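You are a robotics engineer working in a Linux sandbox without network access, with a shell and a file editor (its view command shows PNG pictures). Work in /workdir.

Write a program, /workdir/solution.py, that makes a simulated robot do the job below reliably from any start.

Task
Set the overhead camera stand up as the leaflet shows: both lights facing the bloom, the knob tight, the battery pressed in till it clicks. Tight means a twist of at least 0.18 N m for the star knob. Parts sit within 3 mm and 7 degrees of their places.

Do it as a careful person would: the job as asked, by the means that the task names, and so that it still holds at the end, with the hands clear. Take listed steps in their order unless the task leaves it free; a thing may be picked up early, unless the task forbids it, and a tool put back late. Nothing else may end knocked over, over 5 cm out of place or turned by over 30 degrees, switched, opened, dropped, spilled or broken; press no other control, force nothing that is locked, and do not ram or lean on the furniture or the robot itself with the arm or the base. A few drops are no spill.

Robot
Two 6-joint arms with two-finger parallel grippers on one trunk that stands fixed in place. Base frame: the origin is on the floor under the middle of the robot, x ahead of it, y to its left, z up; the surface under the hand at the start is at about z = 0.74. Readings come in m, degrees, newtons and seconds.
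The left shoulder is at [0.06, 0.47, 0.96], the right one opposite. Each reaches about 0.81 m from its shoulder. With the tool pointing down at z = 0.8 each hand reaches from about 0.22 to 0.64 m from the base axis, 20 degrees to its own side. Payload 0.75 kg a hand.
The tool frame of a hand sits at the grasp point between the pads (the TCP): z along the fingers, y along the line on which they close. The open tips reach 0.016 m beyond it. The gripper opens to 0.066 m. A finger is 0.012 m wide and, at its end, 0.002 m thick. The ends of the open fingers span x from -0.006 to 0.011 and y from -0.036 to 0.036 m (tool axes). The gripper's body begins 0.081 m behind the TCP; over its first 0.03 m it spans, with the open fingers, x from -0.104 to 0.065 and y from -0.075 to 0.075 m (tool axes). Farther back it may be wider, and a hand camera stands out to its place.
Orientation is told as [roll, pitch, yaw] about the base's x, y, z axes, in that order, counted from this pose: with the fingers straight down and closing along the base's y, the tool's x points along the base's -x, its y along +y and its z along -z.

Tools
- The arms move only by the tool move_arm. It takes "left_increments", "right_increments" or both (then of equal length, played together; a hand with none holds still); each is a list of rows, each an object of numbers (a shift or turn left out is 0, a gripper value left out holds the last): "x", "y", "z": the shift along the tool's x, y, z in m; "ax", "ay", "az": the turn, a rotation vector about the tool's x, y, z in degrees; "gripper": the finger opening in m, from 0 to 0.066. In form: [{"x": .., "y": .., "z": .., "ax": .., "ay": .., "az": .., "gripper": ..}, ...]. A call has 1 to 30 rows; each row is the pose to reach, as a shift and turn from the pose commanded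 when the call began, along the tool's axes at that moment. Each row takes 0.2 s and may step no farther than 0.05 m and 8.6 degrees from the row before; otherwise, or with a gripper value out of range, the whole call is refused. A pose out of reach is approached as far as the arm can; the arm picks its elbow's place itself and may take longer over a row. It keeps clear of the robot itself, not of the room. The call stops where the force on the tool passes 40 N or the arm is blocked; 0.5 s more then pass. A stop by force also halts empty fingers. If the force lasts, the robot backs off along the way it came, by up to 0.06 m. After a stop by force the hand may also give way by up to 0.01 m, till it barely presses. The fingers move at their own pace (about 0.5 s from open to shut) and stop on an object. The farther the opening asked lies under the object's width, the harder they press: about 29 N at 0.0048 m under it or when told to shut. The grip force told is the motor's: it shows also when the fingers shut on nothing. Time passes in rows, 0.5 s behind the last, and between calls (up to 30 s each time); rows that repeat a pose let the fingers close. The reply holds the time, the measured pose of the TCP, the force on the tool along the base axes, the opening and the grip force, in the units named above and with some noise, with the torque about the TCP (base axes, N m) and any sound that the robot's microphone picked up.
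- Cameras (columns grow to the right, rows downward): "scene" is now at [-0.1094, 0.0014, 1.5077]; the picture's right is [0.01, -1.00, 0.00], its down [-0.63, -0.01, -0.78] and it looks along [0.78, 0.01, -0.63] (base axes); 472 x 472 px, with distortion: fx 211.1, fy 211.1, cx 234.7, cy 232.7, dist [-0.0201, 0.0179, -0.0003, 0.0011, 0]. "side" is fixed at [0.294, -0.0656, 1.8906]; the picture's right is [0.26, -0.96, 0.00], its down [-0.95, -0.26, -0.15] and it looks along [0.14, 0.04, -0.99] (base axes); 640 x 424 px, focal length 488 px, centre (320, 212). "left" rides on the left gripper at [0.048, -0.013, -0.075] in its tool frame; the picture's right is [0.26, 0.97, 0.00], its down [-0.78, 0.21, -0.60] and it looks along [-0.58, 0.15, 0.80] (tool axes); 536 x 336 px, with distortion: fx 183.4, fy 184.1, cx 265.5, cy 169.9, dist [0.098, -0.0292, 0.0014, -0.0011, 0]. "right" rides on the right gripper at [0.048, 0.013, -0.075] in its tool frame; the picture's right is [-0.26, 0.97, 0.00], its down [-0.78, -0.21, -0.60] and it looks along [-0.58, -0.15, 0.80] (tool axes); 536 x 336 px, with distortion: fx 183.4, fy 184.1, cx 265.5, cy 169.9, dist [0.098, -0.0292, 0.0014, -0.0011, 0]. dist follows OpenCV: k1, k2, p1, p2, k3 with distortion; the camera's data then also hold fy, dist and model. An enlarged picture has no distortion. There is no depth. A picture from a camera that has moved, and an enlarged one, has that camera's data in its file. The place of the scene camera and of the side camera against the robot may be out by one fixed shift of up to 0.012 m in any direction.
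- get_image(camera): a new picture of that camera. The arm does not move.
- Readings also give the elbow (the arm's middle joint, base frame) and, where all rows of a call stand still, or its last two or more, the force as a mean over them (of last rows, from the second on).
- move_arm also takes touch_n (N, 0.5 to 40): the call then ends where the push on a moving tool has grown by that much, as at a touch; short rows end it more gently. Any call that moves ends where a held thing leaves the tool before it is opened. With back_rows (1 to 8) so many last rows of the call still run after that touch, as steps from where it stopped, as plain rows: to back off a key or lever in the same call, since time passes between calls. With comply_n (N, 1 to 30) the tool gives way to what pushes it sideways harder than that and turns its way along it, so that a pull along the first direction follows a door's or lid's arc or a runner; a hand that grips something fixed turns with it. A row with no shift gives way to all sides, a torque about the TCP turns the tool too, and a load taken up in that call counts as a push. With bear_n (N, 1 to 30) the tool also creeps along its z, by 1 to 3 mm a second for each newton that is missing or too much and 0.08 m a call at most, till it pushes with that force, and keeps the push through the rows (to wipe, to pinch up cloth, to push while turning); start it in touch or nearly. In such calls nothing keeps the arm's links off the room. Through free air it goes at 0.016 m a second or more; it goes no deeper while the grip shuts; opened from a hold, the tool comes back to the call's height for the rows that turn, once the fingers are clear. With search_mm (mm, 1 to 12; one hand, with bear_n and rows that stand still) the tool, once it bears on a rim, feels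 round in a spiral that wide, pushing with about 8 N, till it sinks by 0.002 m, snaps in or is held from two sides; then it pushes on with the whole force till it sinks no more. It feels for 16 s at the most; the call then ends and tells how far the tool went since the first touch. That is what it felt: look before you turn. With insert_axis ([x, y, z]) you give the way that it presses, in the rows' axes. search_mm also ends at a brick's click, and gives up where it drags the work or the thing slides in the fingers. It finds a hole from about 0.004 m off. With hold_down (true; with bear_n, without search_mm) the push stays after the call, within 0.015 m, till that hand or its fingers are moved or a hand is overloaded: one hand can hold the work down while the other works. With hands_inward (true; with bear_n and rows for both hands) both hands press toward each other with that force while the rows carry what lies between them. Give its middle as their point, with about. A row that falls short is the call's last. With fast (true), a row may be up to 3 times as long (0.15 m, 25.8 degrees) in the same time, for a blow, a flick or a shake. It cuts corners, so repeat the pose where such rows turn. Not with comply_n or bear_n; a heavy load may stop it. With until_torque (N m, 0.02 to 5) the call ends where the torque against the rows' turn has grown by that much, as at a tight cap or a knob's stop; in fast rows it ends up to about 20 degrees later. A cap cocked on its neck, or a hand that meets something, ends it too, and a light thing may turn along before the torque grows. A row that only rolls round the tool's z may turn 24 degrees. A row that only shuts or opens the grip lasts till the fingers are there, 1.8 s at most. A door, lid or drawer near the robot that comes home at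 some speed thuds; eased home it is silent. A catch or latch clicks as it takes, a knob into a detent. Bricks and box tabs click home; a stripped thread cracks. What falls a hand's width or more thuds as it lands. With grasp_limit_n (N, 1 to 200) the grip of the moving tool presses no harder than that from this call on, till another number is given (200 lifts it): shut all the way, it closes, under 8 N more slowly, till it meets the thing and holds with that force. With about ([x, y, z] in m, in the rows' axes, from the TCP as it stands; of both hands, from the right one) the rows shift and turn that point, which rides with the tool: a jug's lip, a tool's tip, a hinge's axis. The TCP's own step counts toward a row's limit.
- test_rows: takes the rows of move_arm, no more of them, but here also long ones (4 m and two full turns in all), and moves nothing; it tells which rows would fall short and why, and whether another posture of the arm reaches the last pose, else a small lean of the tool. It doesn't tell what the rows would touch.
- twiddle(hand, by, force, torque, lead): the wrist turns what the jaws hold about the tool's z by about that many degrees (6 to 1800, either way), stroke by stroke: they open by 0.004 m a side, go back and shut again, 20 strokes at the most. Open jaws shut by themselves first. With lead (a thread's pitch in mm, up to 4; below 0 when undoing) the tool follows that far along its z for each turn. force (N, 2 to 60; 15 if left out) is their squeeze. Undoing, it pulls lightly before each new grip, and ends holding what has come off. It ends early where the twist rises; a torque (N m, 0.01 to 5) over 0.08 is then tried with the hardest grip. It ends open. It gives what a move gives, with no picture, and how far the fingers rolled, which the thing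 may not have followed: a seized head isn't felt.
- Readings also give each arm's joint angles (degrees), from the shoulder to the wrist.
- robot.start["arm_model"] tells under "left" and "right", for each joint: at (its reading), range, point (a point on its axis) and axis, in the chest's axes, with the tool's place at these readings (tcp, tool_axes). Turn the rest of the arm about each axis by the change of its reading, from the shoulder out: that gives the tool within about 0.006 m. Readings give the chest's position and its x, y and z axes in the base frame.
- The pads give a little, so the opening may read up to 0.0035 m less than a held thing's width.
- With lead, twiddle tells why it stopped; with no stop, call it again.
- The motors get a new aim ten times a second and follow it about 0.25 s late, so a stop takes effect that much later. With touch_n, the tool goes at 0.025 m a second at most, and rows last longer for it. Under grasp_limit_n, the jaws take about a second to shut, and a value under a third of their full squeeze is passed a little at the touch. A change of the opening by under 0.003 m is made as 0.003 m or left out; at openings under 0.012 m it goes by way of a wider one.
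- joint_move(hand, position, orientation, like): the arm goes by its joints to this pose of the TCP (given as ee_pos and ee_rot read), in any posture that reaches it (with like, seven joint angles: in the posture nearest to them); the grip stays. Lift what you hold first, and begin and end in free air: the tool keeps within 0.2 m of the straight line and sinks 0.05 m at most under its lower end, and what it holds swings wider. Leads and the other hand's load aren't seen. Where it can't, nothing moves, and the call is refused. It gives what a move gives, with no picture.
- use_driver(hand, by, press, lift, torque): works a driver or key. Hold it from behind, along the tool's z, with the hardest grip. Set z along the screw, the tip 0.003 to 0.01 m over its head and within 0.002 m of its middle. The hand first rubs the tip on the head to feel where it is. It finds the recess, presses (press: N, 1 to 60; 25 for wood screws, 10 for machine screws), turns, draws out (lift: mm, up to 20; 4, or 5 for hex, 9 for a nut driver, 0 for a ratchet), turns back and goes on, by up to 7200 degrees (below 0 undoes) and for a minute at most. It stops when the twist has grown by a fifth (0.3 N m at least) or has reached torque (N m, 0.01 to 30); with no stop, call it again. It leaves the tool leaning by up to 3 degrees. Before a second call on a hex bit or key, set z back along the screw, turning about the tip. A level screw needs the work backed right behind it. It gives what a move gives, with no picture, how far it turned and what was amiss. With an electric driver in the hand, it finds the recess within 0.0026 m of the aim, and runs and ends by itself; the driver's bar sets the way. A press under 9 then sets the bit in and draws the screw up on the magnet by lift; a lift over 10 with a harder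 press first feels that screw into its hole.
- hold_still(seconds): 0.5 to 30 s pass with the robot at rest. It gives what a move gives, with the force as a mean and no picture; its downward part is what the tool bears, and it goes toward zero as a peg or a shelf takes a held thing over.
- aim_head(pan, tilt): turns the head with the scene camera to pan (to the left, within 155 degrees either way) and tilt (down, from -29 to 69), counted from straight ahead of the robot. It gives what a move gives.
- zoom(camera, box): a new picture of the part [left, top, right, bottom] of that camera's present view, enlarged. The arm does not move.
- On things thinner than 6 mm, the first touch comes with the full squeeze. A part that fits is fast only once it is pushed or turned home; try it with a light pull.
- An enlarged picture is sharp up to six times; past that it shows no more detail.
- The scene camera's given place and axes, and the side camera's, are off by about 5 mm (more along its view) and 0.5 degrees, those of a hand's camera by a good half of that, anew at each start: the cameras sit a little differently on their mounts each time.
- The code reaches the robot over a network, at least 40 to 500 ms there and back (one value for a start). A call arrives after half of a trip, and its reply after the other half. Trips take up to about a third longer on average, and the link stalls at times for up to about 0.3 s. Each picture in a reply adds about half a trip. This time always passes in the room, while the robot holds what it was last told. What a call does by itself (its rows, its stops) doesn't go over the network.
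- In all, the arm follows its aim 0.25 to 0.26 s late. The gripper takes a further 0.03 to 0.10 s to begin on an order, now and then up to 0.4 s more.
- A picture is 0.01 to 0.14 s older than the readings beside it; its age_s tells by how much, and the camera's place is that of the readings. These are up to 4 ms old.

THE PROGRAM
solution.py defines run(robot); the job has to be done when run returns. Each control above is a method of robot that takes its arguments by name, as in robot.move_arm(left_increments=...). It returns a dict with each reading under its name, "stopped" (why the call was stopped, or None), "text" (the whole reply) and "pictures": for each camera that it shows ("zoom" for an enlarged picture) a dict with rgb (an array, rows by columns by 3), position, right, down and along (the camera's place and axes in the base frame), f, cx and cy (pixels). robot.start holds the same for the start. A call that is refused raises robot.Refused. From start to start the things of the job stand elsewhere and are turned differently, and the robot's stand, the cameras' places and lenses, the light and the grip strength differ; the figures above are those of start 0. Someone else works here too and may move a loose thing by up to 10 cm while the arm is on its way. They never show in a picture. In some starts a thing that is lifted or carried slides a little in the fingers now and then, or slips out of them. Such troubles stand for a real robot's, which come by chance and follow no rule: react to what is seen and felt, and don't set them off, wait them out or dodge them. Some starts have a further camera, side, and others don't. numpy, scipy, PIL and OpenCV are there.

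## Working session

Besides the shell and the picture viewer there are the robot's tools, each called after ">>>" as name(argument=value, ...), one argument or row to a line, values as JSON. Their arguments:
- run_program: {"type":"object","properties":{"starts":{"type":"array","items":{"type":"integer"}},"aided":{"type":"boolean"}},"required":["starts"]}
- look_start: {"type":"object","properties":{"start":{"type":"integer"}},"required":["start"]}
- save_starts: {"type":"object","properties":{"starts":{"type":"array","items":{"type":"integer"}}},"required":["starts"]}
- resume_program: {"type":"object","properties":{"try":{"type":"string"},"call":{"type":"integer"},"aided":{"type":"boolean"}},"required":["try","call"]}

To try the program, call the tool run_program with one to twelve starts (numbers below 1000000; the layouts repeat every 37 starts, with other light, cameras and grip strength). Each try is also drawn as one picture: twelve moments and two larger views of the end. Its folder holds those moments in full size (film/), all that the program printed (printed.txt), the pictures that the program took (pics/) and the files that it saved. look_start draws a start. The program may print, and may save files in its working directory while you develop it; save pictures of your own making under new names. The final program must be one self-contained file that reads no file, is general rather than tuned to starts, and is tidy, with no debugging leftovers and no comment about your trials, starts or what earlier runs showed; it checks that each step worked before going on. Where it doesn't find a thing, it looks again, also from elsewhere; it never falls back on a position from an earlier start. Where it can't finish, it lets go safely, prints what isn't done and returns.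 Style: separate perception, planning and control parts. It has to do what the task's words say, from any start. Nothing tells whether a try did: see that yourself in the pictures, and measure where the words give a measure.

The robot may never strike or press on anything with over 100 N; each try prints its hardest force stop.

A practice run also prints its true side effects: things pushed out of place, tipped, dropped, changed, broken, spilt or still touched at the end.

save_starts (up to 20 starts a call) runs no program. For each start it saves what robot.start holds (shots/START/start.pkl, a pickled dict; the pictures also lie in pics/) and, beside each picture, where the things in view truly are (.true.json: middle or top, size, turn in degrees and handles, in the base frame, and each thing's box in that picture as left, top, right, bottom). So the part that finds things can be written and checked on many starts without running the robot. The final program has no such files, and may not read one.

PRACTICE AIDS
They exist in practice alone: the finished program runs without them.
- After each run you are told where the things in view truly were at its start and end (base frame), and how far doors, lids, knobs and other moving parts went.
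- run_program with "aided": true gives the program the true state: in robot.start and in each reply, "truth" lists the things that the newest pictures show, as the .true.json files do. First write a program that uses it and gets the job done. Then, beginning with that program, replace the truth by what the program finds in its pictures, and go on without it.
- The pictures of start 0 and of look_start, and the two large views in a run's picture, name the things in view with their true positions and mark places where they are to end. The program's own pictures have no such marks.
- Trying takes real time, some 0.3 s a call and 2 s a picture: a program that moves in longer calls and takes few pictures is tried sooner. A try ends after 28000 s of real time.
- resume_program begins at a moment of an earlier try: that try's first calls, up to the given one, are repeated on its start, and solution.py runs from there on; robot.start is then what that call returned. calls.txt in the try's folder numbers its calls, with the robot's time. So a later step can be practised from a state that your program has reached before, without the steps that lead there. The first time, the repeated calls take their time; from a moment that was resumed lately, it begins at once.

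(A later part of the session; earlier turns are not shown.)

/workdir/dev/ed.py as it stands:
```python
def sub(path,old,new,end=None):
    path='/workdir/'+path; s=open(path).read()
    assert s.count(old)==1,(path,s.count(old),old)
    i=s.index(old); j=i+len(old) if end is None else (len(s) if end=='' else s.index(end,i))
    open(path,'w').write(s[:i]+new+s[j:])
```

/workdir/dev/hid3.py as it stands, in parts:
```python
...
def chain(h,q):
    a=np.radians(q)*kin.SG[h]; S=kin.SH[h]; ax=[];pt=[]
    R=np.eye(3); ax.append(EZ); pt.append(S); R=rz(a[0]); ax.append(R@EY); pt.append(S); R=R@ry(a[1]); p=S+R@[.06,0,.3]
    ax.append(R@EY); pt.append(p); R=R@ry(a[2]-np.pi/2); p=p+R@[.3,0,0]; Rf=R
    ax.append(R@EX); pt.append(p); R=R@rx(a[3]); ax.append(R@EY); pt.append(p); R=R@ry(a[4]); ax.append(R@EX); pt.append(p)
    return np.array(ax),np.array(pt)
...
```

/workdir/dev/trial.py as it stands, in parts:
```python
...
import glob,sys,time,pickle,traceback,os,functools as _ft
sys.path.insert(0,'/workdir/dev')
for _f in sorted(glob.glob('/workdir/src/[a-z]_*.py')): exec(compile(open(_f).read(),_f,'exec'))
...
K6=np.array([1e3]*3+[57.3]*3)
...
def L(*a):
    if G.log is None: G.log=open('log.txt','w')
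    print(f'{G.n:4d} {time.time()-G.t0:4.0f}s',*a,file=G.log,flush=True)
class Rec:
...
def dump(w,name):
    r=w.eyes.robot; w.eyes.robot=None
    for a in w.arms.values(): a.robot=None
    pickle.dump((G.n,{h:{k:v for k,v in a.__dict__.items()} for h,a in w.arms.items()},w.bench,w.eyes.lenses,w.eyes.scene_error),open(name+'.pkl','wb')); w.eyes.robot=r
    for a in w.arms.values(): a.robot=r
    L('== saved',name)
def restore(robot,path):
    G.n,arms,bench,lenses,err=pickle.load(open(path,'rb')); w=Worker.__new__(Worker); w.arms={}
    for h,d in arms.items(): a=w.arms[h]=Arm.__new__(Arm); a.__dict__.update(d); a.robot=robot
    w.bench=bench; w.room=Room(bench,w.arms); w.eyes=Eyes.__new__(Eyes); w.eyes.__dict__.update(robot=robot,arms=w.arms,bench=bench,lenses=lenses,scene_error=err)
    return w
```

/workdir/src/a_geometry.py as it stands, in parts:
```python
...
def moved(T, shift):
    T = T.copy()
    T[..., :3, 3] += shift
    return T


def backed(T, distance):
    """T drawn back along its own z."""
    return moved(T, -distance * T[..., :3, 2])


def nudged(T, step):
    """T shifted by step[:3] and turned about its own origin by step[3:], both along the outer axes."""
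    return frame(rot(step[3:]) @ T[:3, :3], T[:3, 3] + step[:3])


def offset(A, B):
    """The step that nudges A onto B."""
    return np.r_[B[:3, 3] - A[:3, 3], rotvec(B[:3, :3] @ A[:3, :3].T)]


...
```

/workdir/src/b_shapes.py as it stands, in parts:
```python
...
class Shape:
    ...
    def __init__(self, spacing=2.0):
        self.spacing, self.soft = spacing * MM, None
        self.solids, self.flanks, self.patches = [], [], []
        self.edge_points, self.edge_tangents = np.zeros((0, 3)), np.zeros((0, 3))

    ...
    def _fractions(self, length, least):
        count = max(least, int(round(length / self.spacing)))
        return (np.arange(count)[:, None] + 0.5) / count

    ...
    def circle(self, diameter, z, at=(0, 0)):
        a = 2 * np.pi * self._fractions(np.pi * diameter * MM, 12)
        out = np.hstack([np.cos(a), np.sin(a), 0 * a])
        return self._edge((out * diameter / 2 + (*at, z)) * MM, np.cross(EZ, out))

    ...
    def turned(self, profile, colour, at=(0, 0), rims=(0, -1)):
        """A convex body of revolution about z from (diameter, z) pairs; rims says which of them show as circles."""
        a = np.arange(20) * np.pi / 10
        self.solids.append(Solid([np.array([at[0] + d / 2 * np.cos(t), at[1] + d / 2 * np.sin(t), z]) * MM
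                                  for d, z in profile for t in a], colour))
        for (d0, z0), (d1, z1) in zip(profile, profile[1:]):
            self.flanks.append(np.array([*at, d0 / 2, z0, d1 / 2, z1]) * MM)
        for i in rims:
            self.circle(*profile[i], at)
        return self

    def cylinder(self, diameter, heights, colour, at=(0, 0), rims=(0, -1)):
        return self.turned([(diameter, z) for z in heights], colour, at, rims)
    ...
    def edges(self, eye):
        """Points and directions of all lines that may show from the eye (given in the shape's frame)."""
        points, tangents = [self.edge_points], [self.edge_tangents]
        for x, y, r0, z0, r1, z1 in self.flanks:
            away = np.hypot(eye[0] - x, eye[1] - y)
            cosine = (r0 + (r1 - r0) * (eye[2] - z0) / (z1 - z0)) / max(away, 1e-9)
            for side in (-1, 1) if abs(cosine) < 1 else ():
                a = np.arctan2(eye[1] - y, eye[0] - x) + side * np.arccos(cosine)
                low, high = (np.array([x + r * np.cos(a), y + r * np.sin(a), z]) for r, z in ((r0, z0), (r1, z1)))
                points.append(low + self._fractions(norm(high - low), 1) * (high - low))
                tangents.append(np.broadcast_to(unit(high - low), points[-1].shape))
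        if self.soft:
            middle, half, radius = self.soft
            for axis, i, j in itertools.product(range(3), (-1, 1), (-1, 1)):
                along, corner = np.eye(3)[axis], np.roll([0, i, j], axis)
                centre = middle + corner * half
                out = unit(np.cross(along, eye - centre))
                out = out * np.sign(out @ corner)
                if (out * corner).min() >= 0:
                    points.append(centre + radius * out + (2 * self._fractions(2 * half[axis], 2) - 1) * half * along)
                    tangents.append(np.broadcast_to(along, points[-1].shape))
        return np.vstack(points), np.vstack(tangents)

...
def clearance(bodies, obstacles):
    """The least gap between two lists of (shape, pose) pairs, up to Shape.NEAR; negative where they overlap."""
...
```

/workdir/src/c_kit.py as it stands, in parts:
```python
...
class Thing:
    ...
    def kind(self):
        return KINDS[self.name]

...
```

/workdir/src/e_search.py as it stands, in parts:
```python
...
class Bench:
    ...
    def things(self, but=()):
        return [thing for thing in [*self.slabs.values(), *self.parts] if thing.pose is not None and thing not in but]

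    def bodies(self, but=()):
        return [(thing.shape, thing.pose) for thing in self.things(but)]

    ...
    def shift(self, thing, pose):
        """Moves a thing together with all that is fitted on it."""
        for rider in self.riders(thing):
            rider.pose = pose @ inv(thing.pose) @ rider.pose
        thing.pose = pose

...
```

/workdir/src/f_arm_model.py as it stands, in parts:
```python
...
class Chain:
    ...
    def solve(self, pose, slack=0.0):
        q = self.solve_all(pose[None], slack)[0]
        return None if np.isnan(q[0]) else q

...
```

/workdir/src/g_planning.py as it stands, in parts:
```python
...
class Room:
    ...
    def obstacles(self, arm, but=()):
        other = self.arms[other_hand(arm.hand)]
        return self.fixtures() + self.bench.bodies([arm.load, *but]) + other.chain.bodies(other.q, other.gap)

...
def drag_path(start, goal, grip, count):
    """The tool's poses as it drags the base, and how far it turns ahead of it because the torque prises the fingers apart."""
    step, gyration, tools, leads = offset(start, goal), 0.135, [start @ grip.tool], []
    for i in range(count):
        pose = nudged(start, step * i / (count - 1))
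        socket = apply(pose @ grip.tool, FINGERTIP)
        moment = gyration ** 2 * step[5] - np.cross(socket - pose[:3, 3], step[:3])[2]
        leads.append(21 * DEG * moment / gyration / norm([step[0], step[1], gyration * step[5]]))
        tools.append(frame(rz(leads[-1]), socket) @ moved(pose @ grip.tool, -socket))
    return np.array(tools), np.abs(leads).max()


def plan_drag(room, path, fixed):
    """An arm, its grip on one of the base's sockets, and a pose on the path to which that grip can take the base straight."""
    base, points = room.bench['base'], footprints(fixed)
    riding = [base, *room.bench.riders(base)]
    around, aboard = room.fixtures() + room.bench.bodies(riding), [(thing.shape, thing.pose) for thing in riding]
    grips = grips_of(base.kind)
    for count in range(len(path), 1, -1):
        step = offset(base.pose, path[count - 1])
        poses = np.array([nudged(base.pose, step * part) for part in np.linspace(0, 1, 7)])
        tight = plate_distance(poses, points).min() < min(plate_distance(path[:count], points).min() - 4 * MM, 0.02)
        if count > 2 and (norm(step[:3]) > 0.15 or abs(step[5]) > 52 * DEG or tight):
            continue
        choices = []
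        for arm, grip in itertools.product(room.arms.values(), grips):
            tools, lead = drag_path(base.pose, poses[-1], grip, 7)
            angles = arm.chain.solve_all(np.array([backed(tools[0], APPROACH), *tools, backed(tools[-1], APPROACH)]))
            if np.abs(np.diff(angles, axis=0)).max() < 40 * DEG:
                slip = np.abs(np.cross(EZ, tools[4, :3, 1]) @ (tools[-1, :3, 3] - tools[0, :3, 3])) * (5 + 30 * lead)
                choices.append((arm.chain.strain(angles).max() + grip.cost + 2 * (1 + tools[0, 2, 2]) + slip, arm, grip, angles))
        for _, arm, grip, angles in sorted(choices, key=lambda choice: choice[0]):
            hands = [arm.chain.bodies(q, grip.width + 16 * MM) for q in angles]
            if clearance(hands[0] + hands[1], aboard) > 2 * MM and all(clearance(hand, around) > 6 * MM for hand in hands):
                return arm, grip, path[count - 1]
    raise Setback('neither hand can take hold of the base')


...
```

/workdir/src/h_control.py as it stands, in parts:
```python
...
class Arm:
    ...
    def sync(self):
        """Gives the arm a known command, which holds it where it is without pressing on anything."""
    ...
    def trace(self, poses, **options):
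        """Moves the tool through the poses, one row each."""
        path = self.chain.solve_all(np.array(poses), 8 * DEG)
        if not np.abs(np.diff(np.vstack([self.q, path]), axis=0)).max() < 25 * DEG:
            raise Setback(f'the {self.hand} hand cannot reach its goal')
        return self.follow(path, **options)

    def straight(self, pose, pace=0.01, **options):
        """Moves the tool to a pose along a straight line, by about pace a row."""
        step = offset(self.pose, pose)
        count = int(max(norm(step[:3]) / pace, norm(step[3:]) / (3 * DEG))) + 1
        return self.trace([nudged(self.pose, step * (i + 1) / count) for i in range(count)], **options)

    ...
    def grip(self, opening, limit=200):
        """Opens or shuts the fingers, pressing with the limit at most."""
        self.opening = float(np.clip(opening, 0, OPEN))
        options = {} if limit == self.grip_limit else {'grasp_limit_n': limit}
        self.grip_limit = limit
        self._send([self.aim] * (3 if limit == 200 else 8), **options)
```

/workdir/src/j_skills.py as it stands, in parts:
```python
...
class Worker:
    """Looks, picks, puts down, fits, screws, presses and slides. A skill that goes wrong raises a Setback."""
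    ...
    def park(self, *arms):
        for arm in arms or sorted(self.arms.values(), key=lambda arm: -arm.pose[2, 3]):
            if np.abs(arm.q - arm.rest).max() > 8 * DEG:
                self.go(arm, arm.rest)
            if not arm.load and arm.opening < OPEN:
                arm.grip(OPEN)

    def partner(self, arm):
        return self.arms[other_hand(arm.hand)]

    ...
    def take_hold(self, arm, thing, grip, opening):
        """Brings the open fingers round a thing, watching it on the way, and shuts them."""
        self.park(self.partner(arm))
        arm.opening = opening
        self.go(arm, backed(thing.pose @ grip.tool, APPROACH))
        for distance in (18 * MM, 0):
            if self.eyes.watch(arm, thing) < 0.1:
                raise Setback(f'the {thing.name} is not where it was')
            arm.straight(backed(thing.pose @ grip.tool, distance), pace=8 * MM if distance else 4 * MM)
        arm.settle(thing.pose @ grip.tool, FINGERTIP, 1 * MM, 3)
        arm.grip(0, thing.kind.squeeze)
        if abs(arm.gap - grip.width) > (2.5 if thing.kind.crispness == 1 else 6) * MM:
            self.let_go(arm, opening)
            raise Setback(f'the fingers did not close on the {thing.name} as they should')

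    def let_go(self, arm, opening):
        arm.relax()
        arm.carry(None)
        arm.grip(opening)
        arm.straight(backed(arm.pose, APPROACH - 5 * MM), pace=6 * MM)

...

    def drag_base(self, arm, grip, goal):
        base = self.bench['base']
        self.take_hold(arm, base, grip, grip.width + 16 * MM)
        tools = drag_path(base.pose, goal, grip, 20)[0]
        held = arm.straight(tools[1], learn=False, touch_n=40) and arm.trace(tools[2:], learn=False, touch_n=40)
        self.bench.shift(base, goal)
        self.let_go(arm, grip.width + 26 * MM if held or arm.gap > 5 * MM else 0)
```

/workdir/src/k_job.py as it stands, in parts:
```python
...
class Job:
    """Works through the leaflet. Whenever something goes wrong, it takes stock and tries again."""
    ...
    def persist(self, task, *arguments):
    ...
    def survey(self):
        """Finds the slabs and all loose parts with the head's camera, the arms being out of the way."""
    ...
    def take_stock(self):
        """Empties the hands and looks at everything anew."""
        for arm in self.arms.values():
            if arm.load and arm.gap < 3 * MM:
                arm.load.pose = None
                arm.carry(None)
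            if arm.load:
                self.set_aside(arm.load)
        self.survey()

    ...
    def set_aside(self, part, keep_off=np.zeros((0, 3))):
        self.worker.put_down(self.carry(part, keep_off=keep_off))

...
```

View /tmp/a.png

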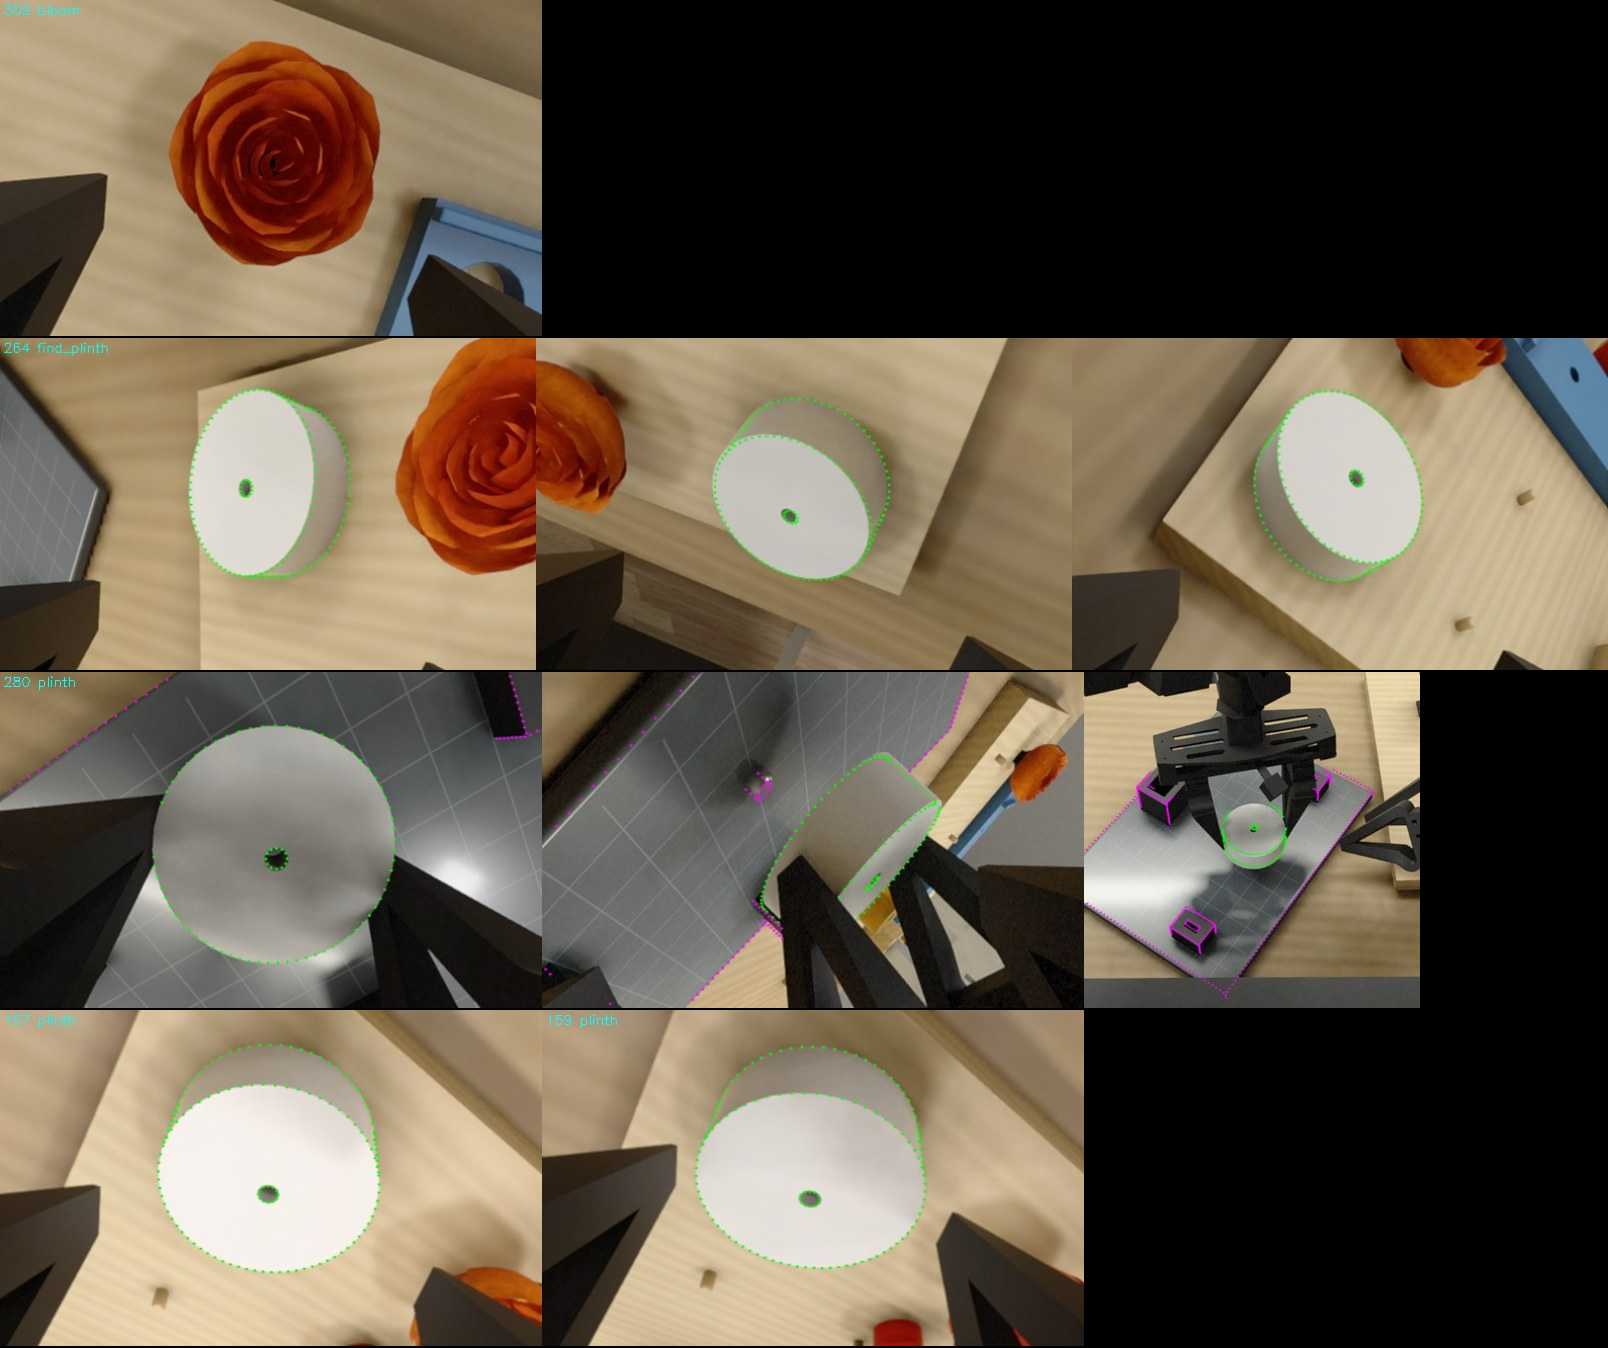

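```bash
cd /workdir; python3 - <<'E'
import sys; sys.path.insert(0,'/workdir/dev')
from ed import sub
sub('src/b_shapes.py',"self.solids, self.flanks, self.patches = [], [], []","self.solids, self.flanks, self.bulges, self.patches = [], [], [], []")
sub('src/b_shapes.py','''        for i in rims:
            self.circle(*profile[i], at)
''','''        for i in rims:
            self.circle(*profile[i], at)
        for trio in zip(profile, profile[1:], profile[2:]):
            self.bulges.append(np.array(trio) * (MM / 2, MM))
''')
sub('src/b_shapes.py','''        if self.soft:
''','''        for trio in self.bulges:
            a = 2 * np.pi * self._fractions(2 * np.pi * trio[1, 0], 12)
            out = np.hstack([np.cos(a), np.sin(a), 0 * a])
            ring = out * trio[1, 0] + trio[1, 1] * EZ
            below, above = (((eye - ring) * (out * rise - EZ * widening)).sum(1) > 0 for widening, rise in np.diff(trio, axis=0))
            points.append(ring[below != above])
            tangents.append(np.cross(EZ, out[below != above]))
        if self.soft:
''')
sub('src/j_skills.py',"        if abs(arm.gap - grip.width) > (2.5 if thing.kind.crispness == 1 else 6) * MM:","        if not 0.88 * grip.width - 2 * MM < arm.gap < grip.width + (2.5 if thing.kind.crispness == 1 else 6) * MM:")
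E
cat > solution.py <<'E'
import sys; sys.path.insert(0,'/workdir/dev')
from trial import *
import trial
def run(robot):
    robot=Rec(robot)
    try: go(robot)
    except Exception: L(traceback.format_exc(limit=-3))
def go(robot):
    w=restore(robot,'/workdir/runs/020_start9/cal.pkl'); j=Job(w); b=w.bench; base=b['base']
    for lift in (8,14,20,14):
        goal=nudged(base.pose,np.array([-0.01,-0.01,0,0,0,45*DEG])); arm,grip,goal=plan_drag(w.room,np.array([base.pose,goal]),b.things([base]))
        w.take_hold(arm,base,grip,grip.width+16*MM); start=base.pose; T0=arm.pose
        arm.straight(moved(arm.pose,lift*MM*EZ),pace=2*MM,learn=False); L('lift',lift,offset(T0,arm.pose)*K6,arm.reply[arm.hand+'_force'],arm.gap)
        step=offset(start,goal)
        for part in (0,1):
            tools=[moved(nudged(start,step*(i+1+10*part)/20)@grip.tool,lift*MM*EZ) for i in range(10)]
            ok=arm.trace(tools,learn=False,comply_n=None) if False else arm.trace(tools,learn=False); L('  drag',offset(tools[-1],arm.pose)*K6,arm.reply[arm.hand+'_force'],arm.torque*10,arm.gap)
        arm.straight(goal@grip.tool,pace=2*MM,learn=False); L('  down',offset(goal@grip.tool,arm.pose)*K6,arm.gap)
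        w.let_go(arm,grip.width+26*MM); j.survey(); L('  result',offset(start,base.pose)*K6)
E
python3 -c "
import sys; sys.path.insert(0,'dev')
import trial"; sed -n 93,96p runs/020_start9/calls.txt; grep -c . runs/020_start9/calls.txt
```

```text
93 203.0 s zoom
94 203.1 s zoom
95 203.3 s zoom
96 224.9 s move_arm
309
```

>>> resume_program(
  try="020_start9",
  call=95,
  aided=true,
)

```text
start 9: the program ran to its end; ended at 355 s after 120 calls; force stops 0; side effects: none; picture: runs/021_start9/film.png
truly, at the start (base frame, m): camera stand base middle [0.409, 0.078, 0.762], turned 176.0 degrees; turntable plinth middle [0.311, 0.321, 0.768], turned -88.0 degrees; sample bloom middle [0.307, 0.406, 0.769], turned -88.0 degrees; mini panel light middle [0.505, -0.169, 0.791], turned -88.0 degrees; mini panel light middle [0.44, -0.415, 0.748], turned 143.0 degrees; square column middle [0.489, 0.363, 0.845], turned -88.0 degrees; boom arm middle [0.402, 0.48, 0.772], turned -88.0 degrees; counterweight middle [0.441, 0.295, 0.768], turned -40.0 degrees; cube camera middle [0.334, -0.414, 0.763], turned 174.0 degrees; microphone middle [0.389, -0.124, 0.769], turned -89.0 degrees; star knob middle [0.409, 0.541, 0.753], turned 109.0 degrees; camera battery middle [0.494, -0.333, 0.765], turned 39.0 degrees; stand parts board middle [0.407, 0.4, 0.764], turned -88.0 degrees; camera gear board middle [0.437, -0.232, 0.753], turned -88.0 degrees
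truly, at the end (base frame, m): camera stand base middle [0.359, 0.085, 0.762], turned -49.0 degrees; turntable plinth middle [0.311, 0.321, 0.768], turned -88.0 degrees; sample bloom middle [0.307, 0.406, 0.769], turned -88.0 degrees; mini panel light middle [0.505, -0.169, 0.791], turned -88.0 degrees; mini panel light middle [0.44, -0.415, 0.748], turned 143.0 degrees; square column middle [0.489, 0.363, 0.845], turned -88.0 degrees; boom arm middle [0.402, 0.48, 0.772], turned -88.0 degrees; counterweight middle [0.441, 0.295, 0.768], turned -40.0 degrees; cube camera middle [0.334, -0.414, 0.763], turned 174.0 degrees; microphone middle [0.389, -0.124, 0.769], turned -89.0 degrees; star knob middle [0.409, 0.541, 0.753], turned 109.0 degrees; camera battery middle [0.494, -0.333, 0.765], turned 39.0 degrees; stand parts board middle [0.407, 0.4, 0.764], turned -88.0 degrees
```

```bash
cd /workdir; cut -c1-200 runs/021_start9/log.txt | grep -v "refit watch.*base"
```

```text
 104   58s   hold base gap 34.4/35 [ 0.2  0.8 -0.1  0.   0.1  0.1]
 105   58s lift 8 [-2.2  1.9  0.2  0.8  0.3 -0.7] [3.0, -4.6, -5.0] 0.0344
 106   60s   drag [-3.3  3.2 -7.5  1.  -0.1 -3. ] [-6.2, 10.1, 0.7] [ 0.   5.7 -8.9] 0.036
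 107   61s   drag [-0.5  3.8 -7.   1.3 -0.2 -2.9] [-7.4, 12.0, -1.2] [ 0.3  1.  -8.2] 0.0378
 108   62s   down [ 0.2  3.5  0.9  1.1 -0.2 -2.5] 0.0378
 127   73s survey front 0.226 wall -0.64 base [414.4  80.9] -153 [] 1s
 127   73s   result [ 1.5  6.1 -0.5 -0.5  0.5 30.5]
 133   78s   hold base gap 34.4/35 [ 0.2  0.3  0.   0.2  0.3 -0. ]
 134   79s lift 14 [-3.2  2.1  0.5  0.9  0.6 -0.4] [8.0, -9.0, -12.3] 0.0344
 135   81s   drag [ -0.3   5.7 -13.    1.4   0.5  -2.4] [11.8, -11.4, -9.2] [ 2.2  2.2 -6. ] 0.0353
 136   82s   drag [ -1.6   2.9 -12.4   1.3   0.3  -2.6] [8.6, -8.3, -10.9] [-3.3 -0.1 -6.6] 0.0367
 137   82s   down [-0.8  3.   1.4  1.   0.4 -2.4] 0.0365
 156   93s survey front 0.226 wall -0.64 base [404.9  86.3] -120 [] 1s
 156   93s   result [-10.9   6.2  -0.4  -0.4   0.2  33.5]
 162   98s   hold base gap 34.4/35 [ 0.7  0.1 -0.6  0.1 -0.  -0.1]
 163   99s lift 20 [-3.   3.8  2.3  1.1  1.   0.5] [5.2, -3.4, -13.6] 0.0344
 164  100s   drag [ -4.5   5.2 -20.1   1.7   1.5  -2.2] [13.4, -12.4, -10.3] [-2.3  1.6 -7.5] 0.0358
 165  102s   drag [ -5.2   4.5 -19.8   1.7   1.6  -2.3] [6.7, -7.3, -12.5] [-5.5 -1.9 -6.3] 0.037
 166  102s   down [-1.8  2.1  0.9  0.7  0.4 -2.1] 0.0364
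 185  113s survey front 0.226 wall -0.64 base [386.7  88.7] -85 [] 1s
 185  113s   result [-20.5   2.8   0.1  -0.3   0.1  34.6]
 192  117s   hold base gap 34.4/35 [ 0.1  0.5  0.2  0.   0.  -0.1]
 193  118s lift 14 [-2.4  2.1  2.5  0.8  0.8  0.8] [1.5, -1.1, -12.4] 0.0344
 194  119s   drag [ -5.8   1.1 -12.9   1.1   1.3  -2.4] [8.1, -9.2, -11.7] [-1.8  0.  -5.5] 0.0353
 195  120s   drag [ -6.5  -0.9 -12.2   1.1   1.2  -2.9] [7.3, -8.8, -11.0] [-1.5 -1.4 -6.2] 0.0358
 196  121s   down [-5.1 -1.   1.   0.5  0.6 -2.8] 0.0358
 215  130s survey front 0.226 wall -0.64 base [361.9  82.1] -49 [] 1s
 215  130s   result [-26.7  -6.7   0.2  -0.2  -0.1  36.3]
```

```bash
cd /workdir; python3 - <<'E'
import sys; sys.path.insert(0,'/workdir/dev')
from ed import sub
sub('src/g_planning.py',"leads.append(21 * DEG","leads.append(9 * DEG")
sub('src/g_planning.py',"(5 + 30 * lead)","(5 + 40 * lead)")
sub('src/j_skills.py','''    def drag_base(self, arm, grip, goal):''','''    def drag_base(self, arm, grip, goal):
        """Drags the base by a socket, pulling that upward to take some weight off the table."""
        base = self.bench['base']
        self.take_hold(arm, base, grip, grip.width + 16 * MM)
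        tools = drag_path(base.pose, goal, grip, 22)[0]
        arm.straight(moved(tools[1], 18 * MM * EZ), pace=3 * MM, learn=False)
        arm.trace(moved(tools[2:], 18 * MM * EZ), learn=False)
        arm.straight(goal @ grip.tool, pace=3 * MM, learn=False)
        self.bench.shift(base, goal)
        self.let_go(arm, grip.width + 22 * MM)
''','')
sub('src/j_skills.py','''    def partner(self, arm):''','''    def withdraw(self, arm):
        """Draws an empty hand straight back if it is close to anything."""
        if clearance(arm.bodies(), self.room.obstacles(arm)) < 0.02 and arm.chain.solve(backed(arm.pose, 0.04), 8 * DEG) is not None:
            if 3 * MM < arm.gap > arm.opening + 1 * MM:
                arm.grip(arm.gap + 10 * MM)
            arm.straight(backed(arm.pose, 0.04), pace=6 * MM)

    def partner(self, arm):''')
sub('src/k_job.py','''            if arm.load:
                self.set_aside(arm.load)
''','''            if not arm.load:
                self.worker.withdraw(arm)
        for arm in self.arms.values():
            if arm.load:
                self.set_aside(arm.load)
''')
E
cat > dev/whole.py <<'E'
import sys; sys.path.insert(0,'/workdir/dev')
from trial import *
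RESUME=None
def run(robot):
    robot=Rec(robot)
    try: go(robot)
    except Exception: L(traceback.format_exc(limit=-4))
def go(robot):
    if RESUME: w=restore(robot,RESUME); j=Job(w); j.calibrated=True
    else:
        w=Worker(robot); j=Job(w)
        for a in w.arms.values(): a.sync()
    j.PATIENCE=3
    if not any(s.part for s in w.bench.steps):
        if not j.persist(j.get_ready): return
        dump(w,'base')
    for i,s in enumerate(w.bench.steps):
        if s.part: continue
        if not j.persist(j.do,s): return
        dump(w,f's{i}')
    w.park()
E
cp dev/whole.py solution.py; python3 -c "
import sys; sys.path.insert(0,'dev')
import trial"
```

```text
(no output)
```

>>> run_program(
  starts=[9,22],
  aided=true,
)

```text
start 9: the program ran to its end; ended at 604 s after 350 calls; force stops 0; side effects: none; picture: runs/022_start9/film.png
truly, at the start (base frame, m): camera stand base middle [0.409, 0.078, 0.762], turned 176.0 degrees; turntable plinth middle [0.311, 0.321, 0.768], turned -88.0 degrees; sample bloom middle [0.307, 0.406, 0.769], turned -88.0 degrees; mini panel light middle [0.505, -0.169, 0.791], turned -88.0 degrees; mini panel light middle [0.44, -0.415, 0.748], turned 143.0 degrees; square column middle [0.489, 0.363, 0.845], turned -88.0 degrees; boom arm middle [0.402, 0.48, 0.772], turned -88.0 degrees; counterweight middle [0.441, 0.295, 0.768], turned -40.0 degrees; cube camera middle [0.334, -0.414, 0.763], turned 174.0 degrees; microphone middle [0.389, -0.124, 0.769], turned -89.0 degrees; star knob middle [0.409, 0.541, 0.753], turned 109.0 degrees; camera battery middle [0.494, -0.333, 0.765], turned 39.0 degrees; stand parts board middle [0.407, 0.4, 0.764], turned -88.0 degrees; camera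 gear board middle [0.437, -0.232, 0.753], turned -88.0 degrees
truly, at the end (base frame, m): camera stand base middle [0.363, 0.028, 0.762], turned -20.0 degrees; turntable plinth middle [0.35, -0.01, 0.76], turned -24.0 degrees; sample bloom middle [0.307, 0.405, 0.769], turned -88.0 degrees; mini panel light middle [0.505, -0.169, 0.791], turned -88.0 degrees; mini panel light middle [0.44, -0.415, 0.748], turned 143.0 degrees; square column middle [0.489, 0.363, 0.845], turned -88.0 degrees; boom arm middle [0.401, 0.479, 0.772], turned -88.0 degrees; counterweight middle [0.441, 0.295, 0.768], turned -40.0 degrees; cube camera middle [0.334, -0.414, 0.763], turned 174.0 degrees; microphone middle [0.419, -0.52, 0.75], turned -92.0 degrees; star knob middle [0.409, 0.541, 0.753], turned 109.0 degrees; camera battery middle [0.494, -0.333, 0.765], turned 39.0 degrees; stand parts board middle [0.407, 0.399, 0.764], turned -88.0 degrees; yellow t-shirt middle [0.618, 0.668, 0.775], its own corners (two of the hem, then the upper outer ends) [[0.678, 0.693, 0.741], [0.628, 0.646, 0.741], [0.514, 0.68, 0.742], [0.594, 0.708, 0.741]], the middle of its top edge [0.603, 0.689, 0.817], 17% lying open

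start 22: the program ran to its end; ended at 1099 s after 624 calls; force stops 0; side effects: none; picture: runs/022_start22/film.png
truly, at the start (base frame, m): camera stand base middle [0.505, -0.02, 0.762], turned 3.0 degrees; turntable plinth middle [0.349, 0.22, 0.768], turned -96.0 degrees; sample bloom middle [0.358, 0.304, 0.769], turned -96.0 degrees; mini panel light middle [0.525, -0.29, 0.791], turned -90.0 degrees; mini panel light middle [0.523, -0.493, 0.748], turned -156.0 degrees; square column middle [0.532, 0.234, 0.845], turned -96.0 degrees; boom arm middle [0.439, 0.404, 0.772], turned 60.0 degrees; counterweight middle [0.599, 0.169, 0.759], turned -48.0 degrees; cube camera middle [0.424, -0.514, 0.763], turned -100.0 degrees; microphone middle [0.336, -0.49, 0.75], turned -102.0 degrees; star knob middle [0.418, 0.299, 0.771], turned 101.0 degrees; camera battery middle [0.279, -0.295, 0.747], turned 19.0 degrees; camera gear board middle [0.455, -0.35, 0.753], turned -90.0 degrees; stand parts board middle [0.457, 0.283, 0.764], turned -96.0 degrees
truly, at the end (base frame, m): camera stand base middle [0.393, -0.005, 0.762], turned -21.0 degrees; turntable plinth middle [0.379, -0.043, 0.76], turned -178.0 degrees; sample bloom middle [0.354, -0.116, 0.764], turned -35.0 degrees; mini panel light middle [0.468, -0.076, 0.799], turned 159.0 degrees; mini panel light middle [0.29, -0.009, 0.799], turned -21.0 degrees; square column middle [0.415, 0.055, 0.837], turned -111.0 degrees; boom arm middle [0.405, 0.028, 0.914], turned -21.0 degrees; counterweight middle [0.598, 0.169, 0.759], turned -46.0 degrees; cube camera middle [0.424, -0.514, 0.763], turned -100.0 degrees; microphone middle [0.336, -0.49, 0.75], turned -102.0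 degrees; star knob middle [0.415, 0.053, 0.926], turned -140.0 degrees; camera battery middle [0.279, -0.295, 0.747], turned 19.0 degrees; yellow t-shirt middle [0.668, 0.568, 0.775], its own corners (two of the hem, then the upper outer ends) [[0.728, 0.593, 0.741], [0.678, 0.546, 0.741], [0.564, 0.58, 0.742], [0.644, 0.608, 0.741]], the middle of its top edge [0.653, 0.589, 0.817], 17% lying open; stand parts board middle [0.455, 0.284, 0.764], turned -97.0 degrees
```

```bash
cd /workdir; cat > dev/lg.sh <<'E'
#!/bin/bash
# lg.sh run/start from to [pattern to drop]
f=/workdir/runs/$(printf %03d ${1%/*})_start${1#*/}/log.txt
awk -v a=${2:-0} -v b=${3:-99999} '{ if ($1 ~ /^[0-9]+$/) n=$1; if (n>=a && n<=b) print }' $f | grep -vE "${4:-refit (watch|measure_joint)|saved|calibrated|   (left|right|scene) }" | sed -E 's/^ *([0-9]+) +[0-9]+s +/\1 /; s/  +/ /g; s/\[ /[/g; s/ \]/]/g; s/\. /.0 /g' | cut -c1-${W:-200}
E
chmod +x dev/lg.sh; dev/lg.sh 22/9 95; echo; dev/lg.sh 22/22 95
```

```text
95 survey front 0.226 wall -0.64 base [413.3 75.5] 176 [] boom1.5 plin1.9 bloo1.2 knob1.1 colu0.7 coun1.6 came1.3 batt1.5 ligh1.5 ligh1.0 micr0.7 11s
95 slide 20 [363.3 25.5] -24 awk [178.8 0.6] 3s
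95 drag left w35 tilt 8 [-20.0 0.0 0.0 0.0 0.0 50.]
104 hold base gap 34.4/35 [0.9 -2.8 3.4 -0.4 -0.2 -0.]
126 survey front 0.226 wall -0.64 base [386.6 82.] -131 [] 1s
126 slide 14 [366.6 32.] -31 awk [143.2 0.5] 3s
132 find microphone 0.84 s0.79 moved [4.0 -0.5 -5.2] 1.0s [err [3.8 -3.2 -0.2] tilt 91/91]
132 plan microphone right cost 3.2 last True w21 tip [0.0 -6.0 42.] tilts 1>0 open 35,35 to [390.0 -525.0 750.5] st 193 chk 5 0.3s
138 hold microphone gap 19.3/21 [-0.3 -0.3 -0.2 -0.3 -0.1 -0.3]
141 refit measure_load 1.10 | microphone s0.65 n265 d[0.3 0.4 -1.1 -0.6 -4.9 0.8] [err [3.6 -4.0 -3.5] tilt 85/91]
141 plan microphone held right cost 3.2 last True w19 tip [-0.5 -5.9 41.2] tilts 0>5 open 0,33 to [390.0 -525.0 750.5] st 193 chk 3 0.3s
144 refit measure_load 1.02 | microphone s0.65 n276 d[-0.7 0.5 3.6 -0.1 7.2 -0.8] [err [1.7 -4.6 -0.2] tilt 97/96]
149 drag left w35 tilt 8 [-10.0 0.0 0.0 0.0 0.0 50.]
157 hold base gap 34.4/35 [1.2 0.1 -0.1 0.1 -0.1 0.1]
179 survey front 0.226 wall -0.64 base [369.9 86.4] -84 [] 1s
179 slide 10 [359.9 26.4] -24 awk [70.3 0.7] 3s
179 drag left w35 tilt 0 [-10.0 -20.0 0.0 0.0 0.0 50.]
188 hold base gap 34.4/35 [0.4 0.9 1.0 0.2 -0.2 -0.2]
210 survey front 0.226 wall -0.64 base [355.6 63.7] -34 [] 1s
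210 slide 5 [365.6 23.7] -24 awk [8.0 0.5] 3s
210 drag left w35 tilt 0 [10.0 -40.0 0.0 0.0 0.0 10.]
219 hold base gap 34.4/35 [1.6 0.2 0.3 0.0 -0.2 -0.2]
241 survey front 0.226 wall -0.64 base [365.7 24.9] -20 [] 1s
241 slide 1 [365.7 24.9] -20 awk [1.2 1.2] 3s
241 == step plinth
248 find plinth 1.47 s0.96 moved [0.2 -0.3 0.7] 0.9s [err [1.0 -3.1 1.] tilt 0/0]
248 plan plinth left cost 3.2 last True w56 tip [0.0 1.6 5.2] tilts 15>15 open 66,66 to [352.3 -12.8 750.] st 2 chk 2 0.0s
254 hold plinth gap 51.2/56 [-0.1 0.8 -0.5 0.1 -0.0 -0.2]
257 refit measure_load 1.65 | plinth s0.93 n166 d[-0.6 -1.2 0.2 0.4 -0.2 -0.3] [err [0.9 -3.7 -0.3] tilt 0/0]
257 plan plinth held left cost 3.3 last True w51 tip [1.3 1.5 5.] tilts 15>15 open 0,65 to [352.3 -12.8 750.] st 2 chk 12 0.2s
264 joint plinth [-4.0 0.8 24.7] [0.8 -0.1 0.] entry 6 gap 51.2
268 joint plinth [-1.3 -0.6 8.4] [0.6 0.3 0.] entry 6 gap 51.2
274 joint plinth [-0.6 -0.2 1.7] [0.3 -0.1 0.] entry 6 gap 51.2
281 joint plinth [0.2 -0.7 0.3] [0.5 -0.2 0.] entry 6 gap 65.2
281 == step bloom
291 find boom 1.05 s0.92 moved [-2.3 -2.0 0.6] 1.3s [err [0.4 -2.5 0.2] tilt 0/0]
291 find bloom 1.12 s0.61 moved [-0.6 -1.5 0.8] 1.0s [err [0.7 -3.0 1.7] tilt 2/0]
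291 plan bloom left cost 3.3 last True w44 tip [0.0 -2.3 29.5] tilts 21>22 open 58,58 to [354.7 -13.7 758.7] st 2 chk 4 0.1s
293 ** Setback: the bloom is not where it was.
310 survey front 0.226 wall -0.64 base [365.7 24.9] -20 [] 1s
310 == step bloom
317 find bloom 0.95 s0.67 moved [0.8 -1.1 0.7] 0.9s [err [0.6 -2.9 2.2] tilt 2/0]
317 plan bloom left cost 3.3 last True w44 tip [0.0 2.3 29.5] tilts 21>22 open 58,58 to [352.2 -13.6 757.3] st 2 chk 2 0.0s
322 ** Setback: the bloom is not where it was.
339 survey front 0.226 wall -0.64 base [365.7 24.9] -20 [] 1s
339 == step bloom
346 find bloom 0.96 s0.67 moved [-1.7 1.1 0.6] 1.0s [err [0.4 -2.9 2.1] tilt 2/0]
346 plan bloom left cost 3.3 last True w44 tip [0.0 -2.3 29.5] tilts 23>22 open 58,58 to [352.2 -13.6 757.3] st 2 chk 2 0.0s
350 ** Setback: the bloom is not where it was.

103 hold base gap 34.3/35 [-0.7 0.4 -0.0 0.1 0.1 -0.2]
123 survey front 0.250 wall -0.74 base [383.4 -2.] -18 [] 1s
123 slide 1 [383.4 -2.] -18 awk [0.9 0.9] 3s
123 == step plinth
130 find plinth 1.49 s0.92 moved [-3.7 -3.0 0.9] 0.6s [err [-1.6 0.1 0.9] tilt 0/0]
130 plan plinth left cost 3.1 last True w56 tip [0.0 1.6 5.2] tilts 15>15 open 66,66 to [371.1 -40.1 750.] st 2 chk 2 0.0s
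137 hold plinth gap 50.9/56 [-0.5 0.6 -1.2 -0.0 0.1 -0.1]
140 refit measure_load 1.27 | plinth s0.89 n129 d[0.0 1.1 1.2 0.1 -0.1 -0.3] [err [-1.3 -0.2 1.7] tilt 1/1]
140 plan plinth held left cost 3.4 last True w51 tip [1.1 1.3 4.] tilts 15>15 open 0,65 to [371.1 -40.1 750.] st 2 chk 10 0.1s
147 joint plinth [-3.5 -1.5 29.5] [0.3 0.2 0.] entry 6 gap 50.9
151 joint plinth [-3.8 1.1 6.2] [0.8 0.2 0.] entry 6 gap 50.9
161 joint plinth [0.2 -1.0 0.7] [0.1 0.3 0.] entry 6 gap 50.9
168 joint plinth [0.2 -1.2 -0.] [0.4 -0.5 0.] entry 6 gap 64.8
168 == step bloom
178 find knob 0.92 s0.78 moved [-3.0 -3.4 -0.8] 1.1s [err [-1.0 0.0 1.1] tilt 1/0]
178 find bloom 1.05 s0.55 moved [-3.2 -2.3 -0.] 0.9s [err [-0.8 0.6 0.9] tilt 1/0]
178 plan bloom left cost 3.2 last True w44 tip [0.0 1.6 29.2] tilts 14>14 open 58,58 to [371.8 -40.9 758.8] st 2 chk 2 0.0s
184 hold bloom gap 43.0/44 [-0.9 0.6 -1.7 0.1 -0.0 0.2]
187 refit measure_load 0.30 | bloom s0.64 n167 d[1.8 -0.0 2.7 -2.6 -3.6 -0.3] [err [-0.9 -0.2 3.] tilt 5/2]
187 plan bloom held left cost 3.2 last True w43 tip [-0.8 3.1 26.8] tilts 14>19 open 0,57 to [371.8 -40.9 758.8] st 2 chk 2 0.0s
195 joint bloom [0.9 2.4 37.2] [1.8 -0.9 -0.] entry 13 gap 43.0
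199 joint bloom [1.4 1.0 16.5] [0.2 -0.1 -0.] entry 13 gap 43.0
206 joint bloom [-0.8 -1.0 12.7] [-2.7 1.1 0.] entry 13 gap 42.7
217 joint bloom [1.9 -1.1 13.6] [-1.7 0.6 -0.] entry 13 gap 42.7
228 joint bloom [0.8 -1.7 14.8] [-2.5 0.7 0.] entry 13 gap 42.7
239 joint bloom [2.5 1.3 14.7] [-0.1 -0.5 -0.] entry 13 gap 42.7
245 joint bloom [0.9 1.8 12.8] [2.5 -0.8 -0.] entry 13 gap 42.5
256 joint bloom [-0.4 1.6 8.9] [0.1 0.3 0.] entry 13 gap 39.6
263 joint bloom [1.9 -1.4 6.3] [1.3 -1.1 -0.] entry 13 gap 57.1
263 == step light
271 find light 1.07 s0.89 moved [-0.2 -0.1 0.4] 1.5s [err [-2.6 -0.4 0.4] tilt 0/0]
271 plan light right cost 3.1 last True w46 tip [0.0 0.0 60.] tilts 0>0 open 60,60 to [463.4 -69.3 753.8] st 2 chk 2 0.0s
278 hold light gap 44.9/46 [-0.1 0.9 -0.2 0.0 -0.0 0.2]
281 refit measure_load 0.82 | light s0.85 n483 d[-0.2 -2.3 0.6 -0.4 -0.4 -0.1] [err [-2.9 -1.6 1.] tilt 1/1]
281 plan light held right cost 3.0 last True w45 tip [-2.2 0.3 59.4] tilts 1>1 open 0,59 to [463.4 -69.3 753.8] st 2 chk 2 0.0s
289 joint light [-2.7 -0.7 38.8] [-0.3 -0.2 0.3] entry 14 gap 44.9
293 joint light [0.7 1.2 16.1] [-0.2 0.1 0.1] entry 14 gap 44.9
303 joint light [0.5 0.4 9.8] [-0.0 0.1 -0.2] entry 14 gap 44.9
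310 joint light [-0.1 0.6 0.7] [-0.4 -0.5 -0.4] entry 14 gap 58.8
310 == step light
321 find camera 1.05 s0.88 moved [-0.9 0.7 0.5] 1.4s [err [-4.1 0.3 0.6] tilt 0/0]
321 find light 1.46 s0.89 moved [-5.8 -8.4 -1.5] 1.2s [err [-3.4 -0.2 0.] tilt 90/90]
321 plan light right cost 9.2 last False w46 tip [1.5 0.0 79.8] tilts 8>7 open 60,60 to [700.7 -456.5 748.] st 508 chk 664 7.4s
328 hold light gap 44.9/46 [1.5 0.1 1.4 0.4 0.0 0.3]
331 refit measure_load 1.31 | light s0.81 n432 d[-1.3 -0.3 -0.1 0.0 0.2 -0.] [err [-3.7 -0.8 0.2] tilt 90/90]
331 plan light held right cost 8.4 last False w45 tip [1.5 0.2 78.5] tilts 8>8 open 0,59 to [700.7 -456.5 748.] st 508 chk 661 7.7s
334 refit measure_load 1.28 | light s0.80 n457 d[-0.1 -0.1 0.1 -0.1 -0.0 -0.1] [err [-2.9 -1.7 1.2] tilt 90/89]
346 find light 1.49 s0.88 moved [0.0 0.3 0.4] 1.2s [err [-2.0 -0.7 0.4] tilt 90/90]
346 plan light right cost 5.0 last True w46 tip [1.1 0.0 78.9] tilts 45>45 open 60,60 to [279.6 -10.5 752.4] st 2 chk 45 0.3s
355 hold light gap 44.9/46 [-1.6 0.2 0.6 -0.1 0.2 -0.2]
358 refit measure_load 0.92 | light s0.78 n454 d[2.4 1.1 0.7 0.3 -0.1 0.1] [err [-3.1 -1.3 1.2] tilt 90/90]
358 plan light held right cost 3.5 last True w45 tip [1.6 -0.3 81.6] tilts 45>45 open 0,59 to [279.6 -10.5 752.4] st 2 chk 2 0.0s
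366 joint light [-3.9 0.7 40.8] [0.4 -0.2 -0.1] entry 14 gap 44.9
370 joint light [-0.8 -0.2 18.1] [0.0 0.0 -0.2] entry 14 gap 44.9
375 joint light [-0.6 0.3 9.6] [0.4 0.3 0.4] entry 14 gap 44.9
382 joint light [-0.6 0.4 0.5] [0.3 0.1 0.7] entry 14 gap 58.8
382 == step column
391 find column 0.65 s0.74 moved [-4.0 -3.5 0.4] 0.7s [err [-1.2 0.1 0.9] tilt 0/0]
391 plan column left cost 3.7 last True w20 tip [0.0 3.7 55.2] tilts 38>37 open 34,34 to [405.0 60.1 750.5] st 2 chk 2 0.0s
398 hold column gap 19.4/20 [0.1 0.3 -0.3 -0.1 0.0 -0.2]
401 refit measure_load 0.36 | column s0.84 n366 d[0.6 -2.1 1.0 -0.9 -0.2 0.2] [err [-2.2 0.1 0.4] tilt 0/0]
401 plan column held left cost 3.3 last True w19 tip [1.0 1.1 54.2] tilts 36>36 open 0,33 to [405.0 60.1 750.5] st 2 chk 2 0.0s
409 joint column [-0.8 2.1 57.6] [0.6 0.1 0.2] entry 35 gap 19.2
413 joint column [-2.8 1.5 38.] [0.4 0.2 0.1] entry 35 gap 19.2
420 joint column [-0.2 0.1 32.3] [0.5 0.1 0.2] entry 35 gap 19.2
427 joint column [-0.1 -0.1 0.7] [-0.1 -0.0 1.] entry 35 gap 33.4
427 == step boom
434 find boom 1.22 s0.90 moved [-3.5 -3.6 -0.7] 1.3s [err [-0.7 0.2 -0.2] tilt 1/0]
434 plan boom left cost 3.5 last True w48 tip [0.0 18.0 5.] tilts 1>0 open 62,62 to [395.3 32.3 900.6] st 2 chk 6 0.1s
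442 hold boom gap 47.3/48 [1.4 -0.0 1.0 0.2 -0.3 -0.2]
445 refit measure_load 1.29 | boom s0.90 n639 d[0.5 1.0 -0.8 -0.6 0.1 -0.1] [err [-0.9 0.0 -0.4] tilt 1/0]
445 plan boom held left cost 3.0 last True w47 tip [-1.1 18.0 5.8] tilts 0>1 open 0,61 to [395.3 32.3 900.6] st 2 chk 2 0.0s
452 joint boom [-1.2 -0.5 38.6] [-0.1 0.4 1.2] entry 11 gap 47.3
456 joint boom [-2.6 0.4 14.3] [0.5 0.1 0.4] entry 11 gap 47.3
466 joint boom [-2.3 0.2 6.1] [-0.1 0.3 -0.] entry 11 gap 47.3
473 joint boom [-1.8 0.8 5.5] [0.7 -0.2 -0.1] entry 11 gap 47.3
480 joint boom [-0.7 -1.4 1.2] [4.9 -0.7 1.] entry 11 gap 61.2
480 == step knob
487 find knob 0.90 s0.79 moved [-1.6 0.7 0.1] 1.0s [err [-1.6 0.7 1.2] tilt 1/0]
487 plan knob left cost 3.2 last True w30 tip [-3.0 0.0 15.] tilts 1>0 open 44,44 to [403.9 60.0 913.5] st 2 chk 2 0.0s
494 hold knob gap 30.5/30 [-0.5 -0.1 -0.8 -0.2 0.0 -0.1]
497 refit measure_load 0.70 | knob s0.72 n192 d[1.5 -0.2 0.8 -0.3 -0.1 0.5] [err [-2.0 0.1 1.2] tilt 2/0]
497 plan knob held left cost 3.2 last True w30 tip [-4.2 -0.9 14.3] tilts 2>0 open 0,44 to [403.9 60.0 913.5] st 2 chk 2 0.0s
506 joint knob [-0.4 2.9 38.5] [-1.0 0.3 -1.] entry 13 gap 30.5
510 joint knob [0.7 1.2 14.6] [-0.3 0.3 -0.3] entry 13 gap 30.5
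520 joint knob [0.3 1.8 9.7] [0.0 -0.0 -0.] entry 13 gap 30.5
552 ! stopped in row 10 (left hand): the torque grew by the amount asked; the commanded pose is now the measured one
564 ! stopped in row 3 (left hand): the held thing left the tool; the commanded pose is now the measured one
565 ** Setback: the left arm stopped in row 3 (left hand): the held thing left the tool; the commanded pose is now the measured one.
581 survey front 0.250 wall -0.74 base [390.9 -4.6] -21 [] knob0.2 1s
581 == step knob
587 find knob NONE
587 ** Setback: the knob is not where it was.
600 survey front 0.250 wall -0.74 base [390.9 -4.6] -21 ['knob'] knob0.0 knob0.0 1s
600 == step knob
603 find knob NONE
605 find knob NONE
609 find knob NONE
611 find knob NONE
613 find knob NONE
615 find knob NONE
618 find knob NONE
620 find knob NONE
622 find knob NONE
624 find knob NONE
624 ** Setback: the knob is nowhere to be seen.
```

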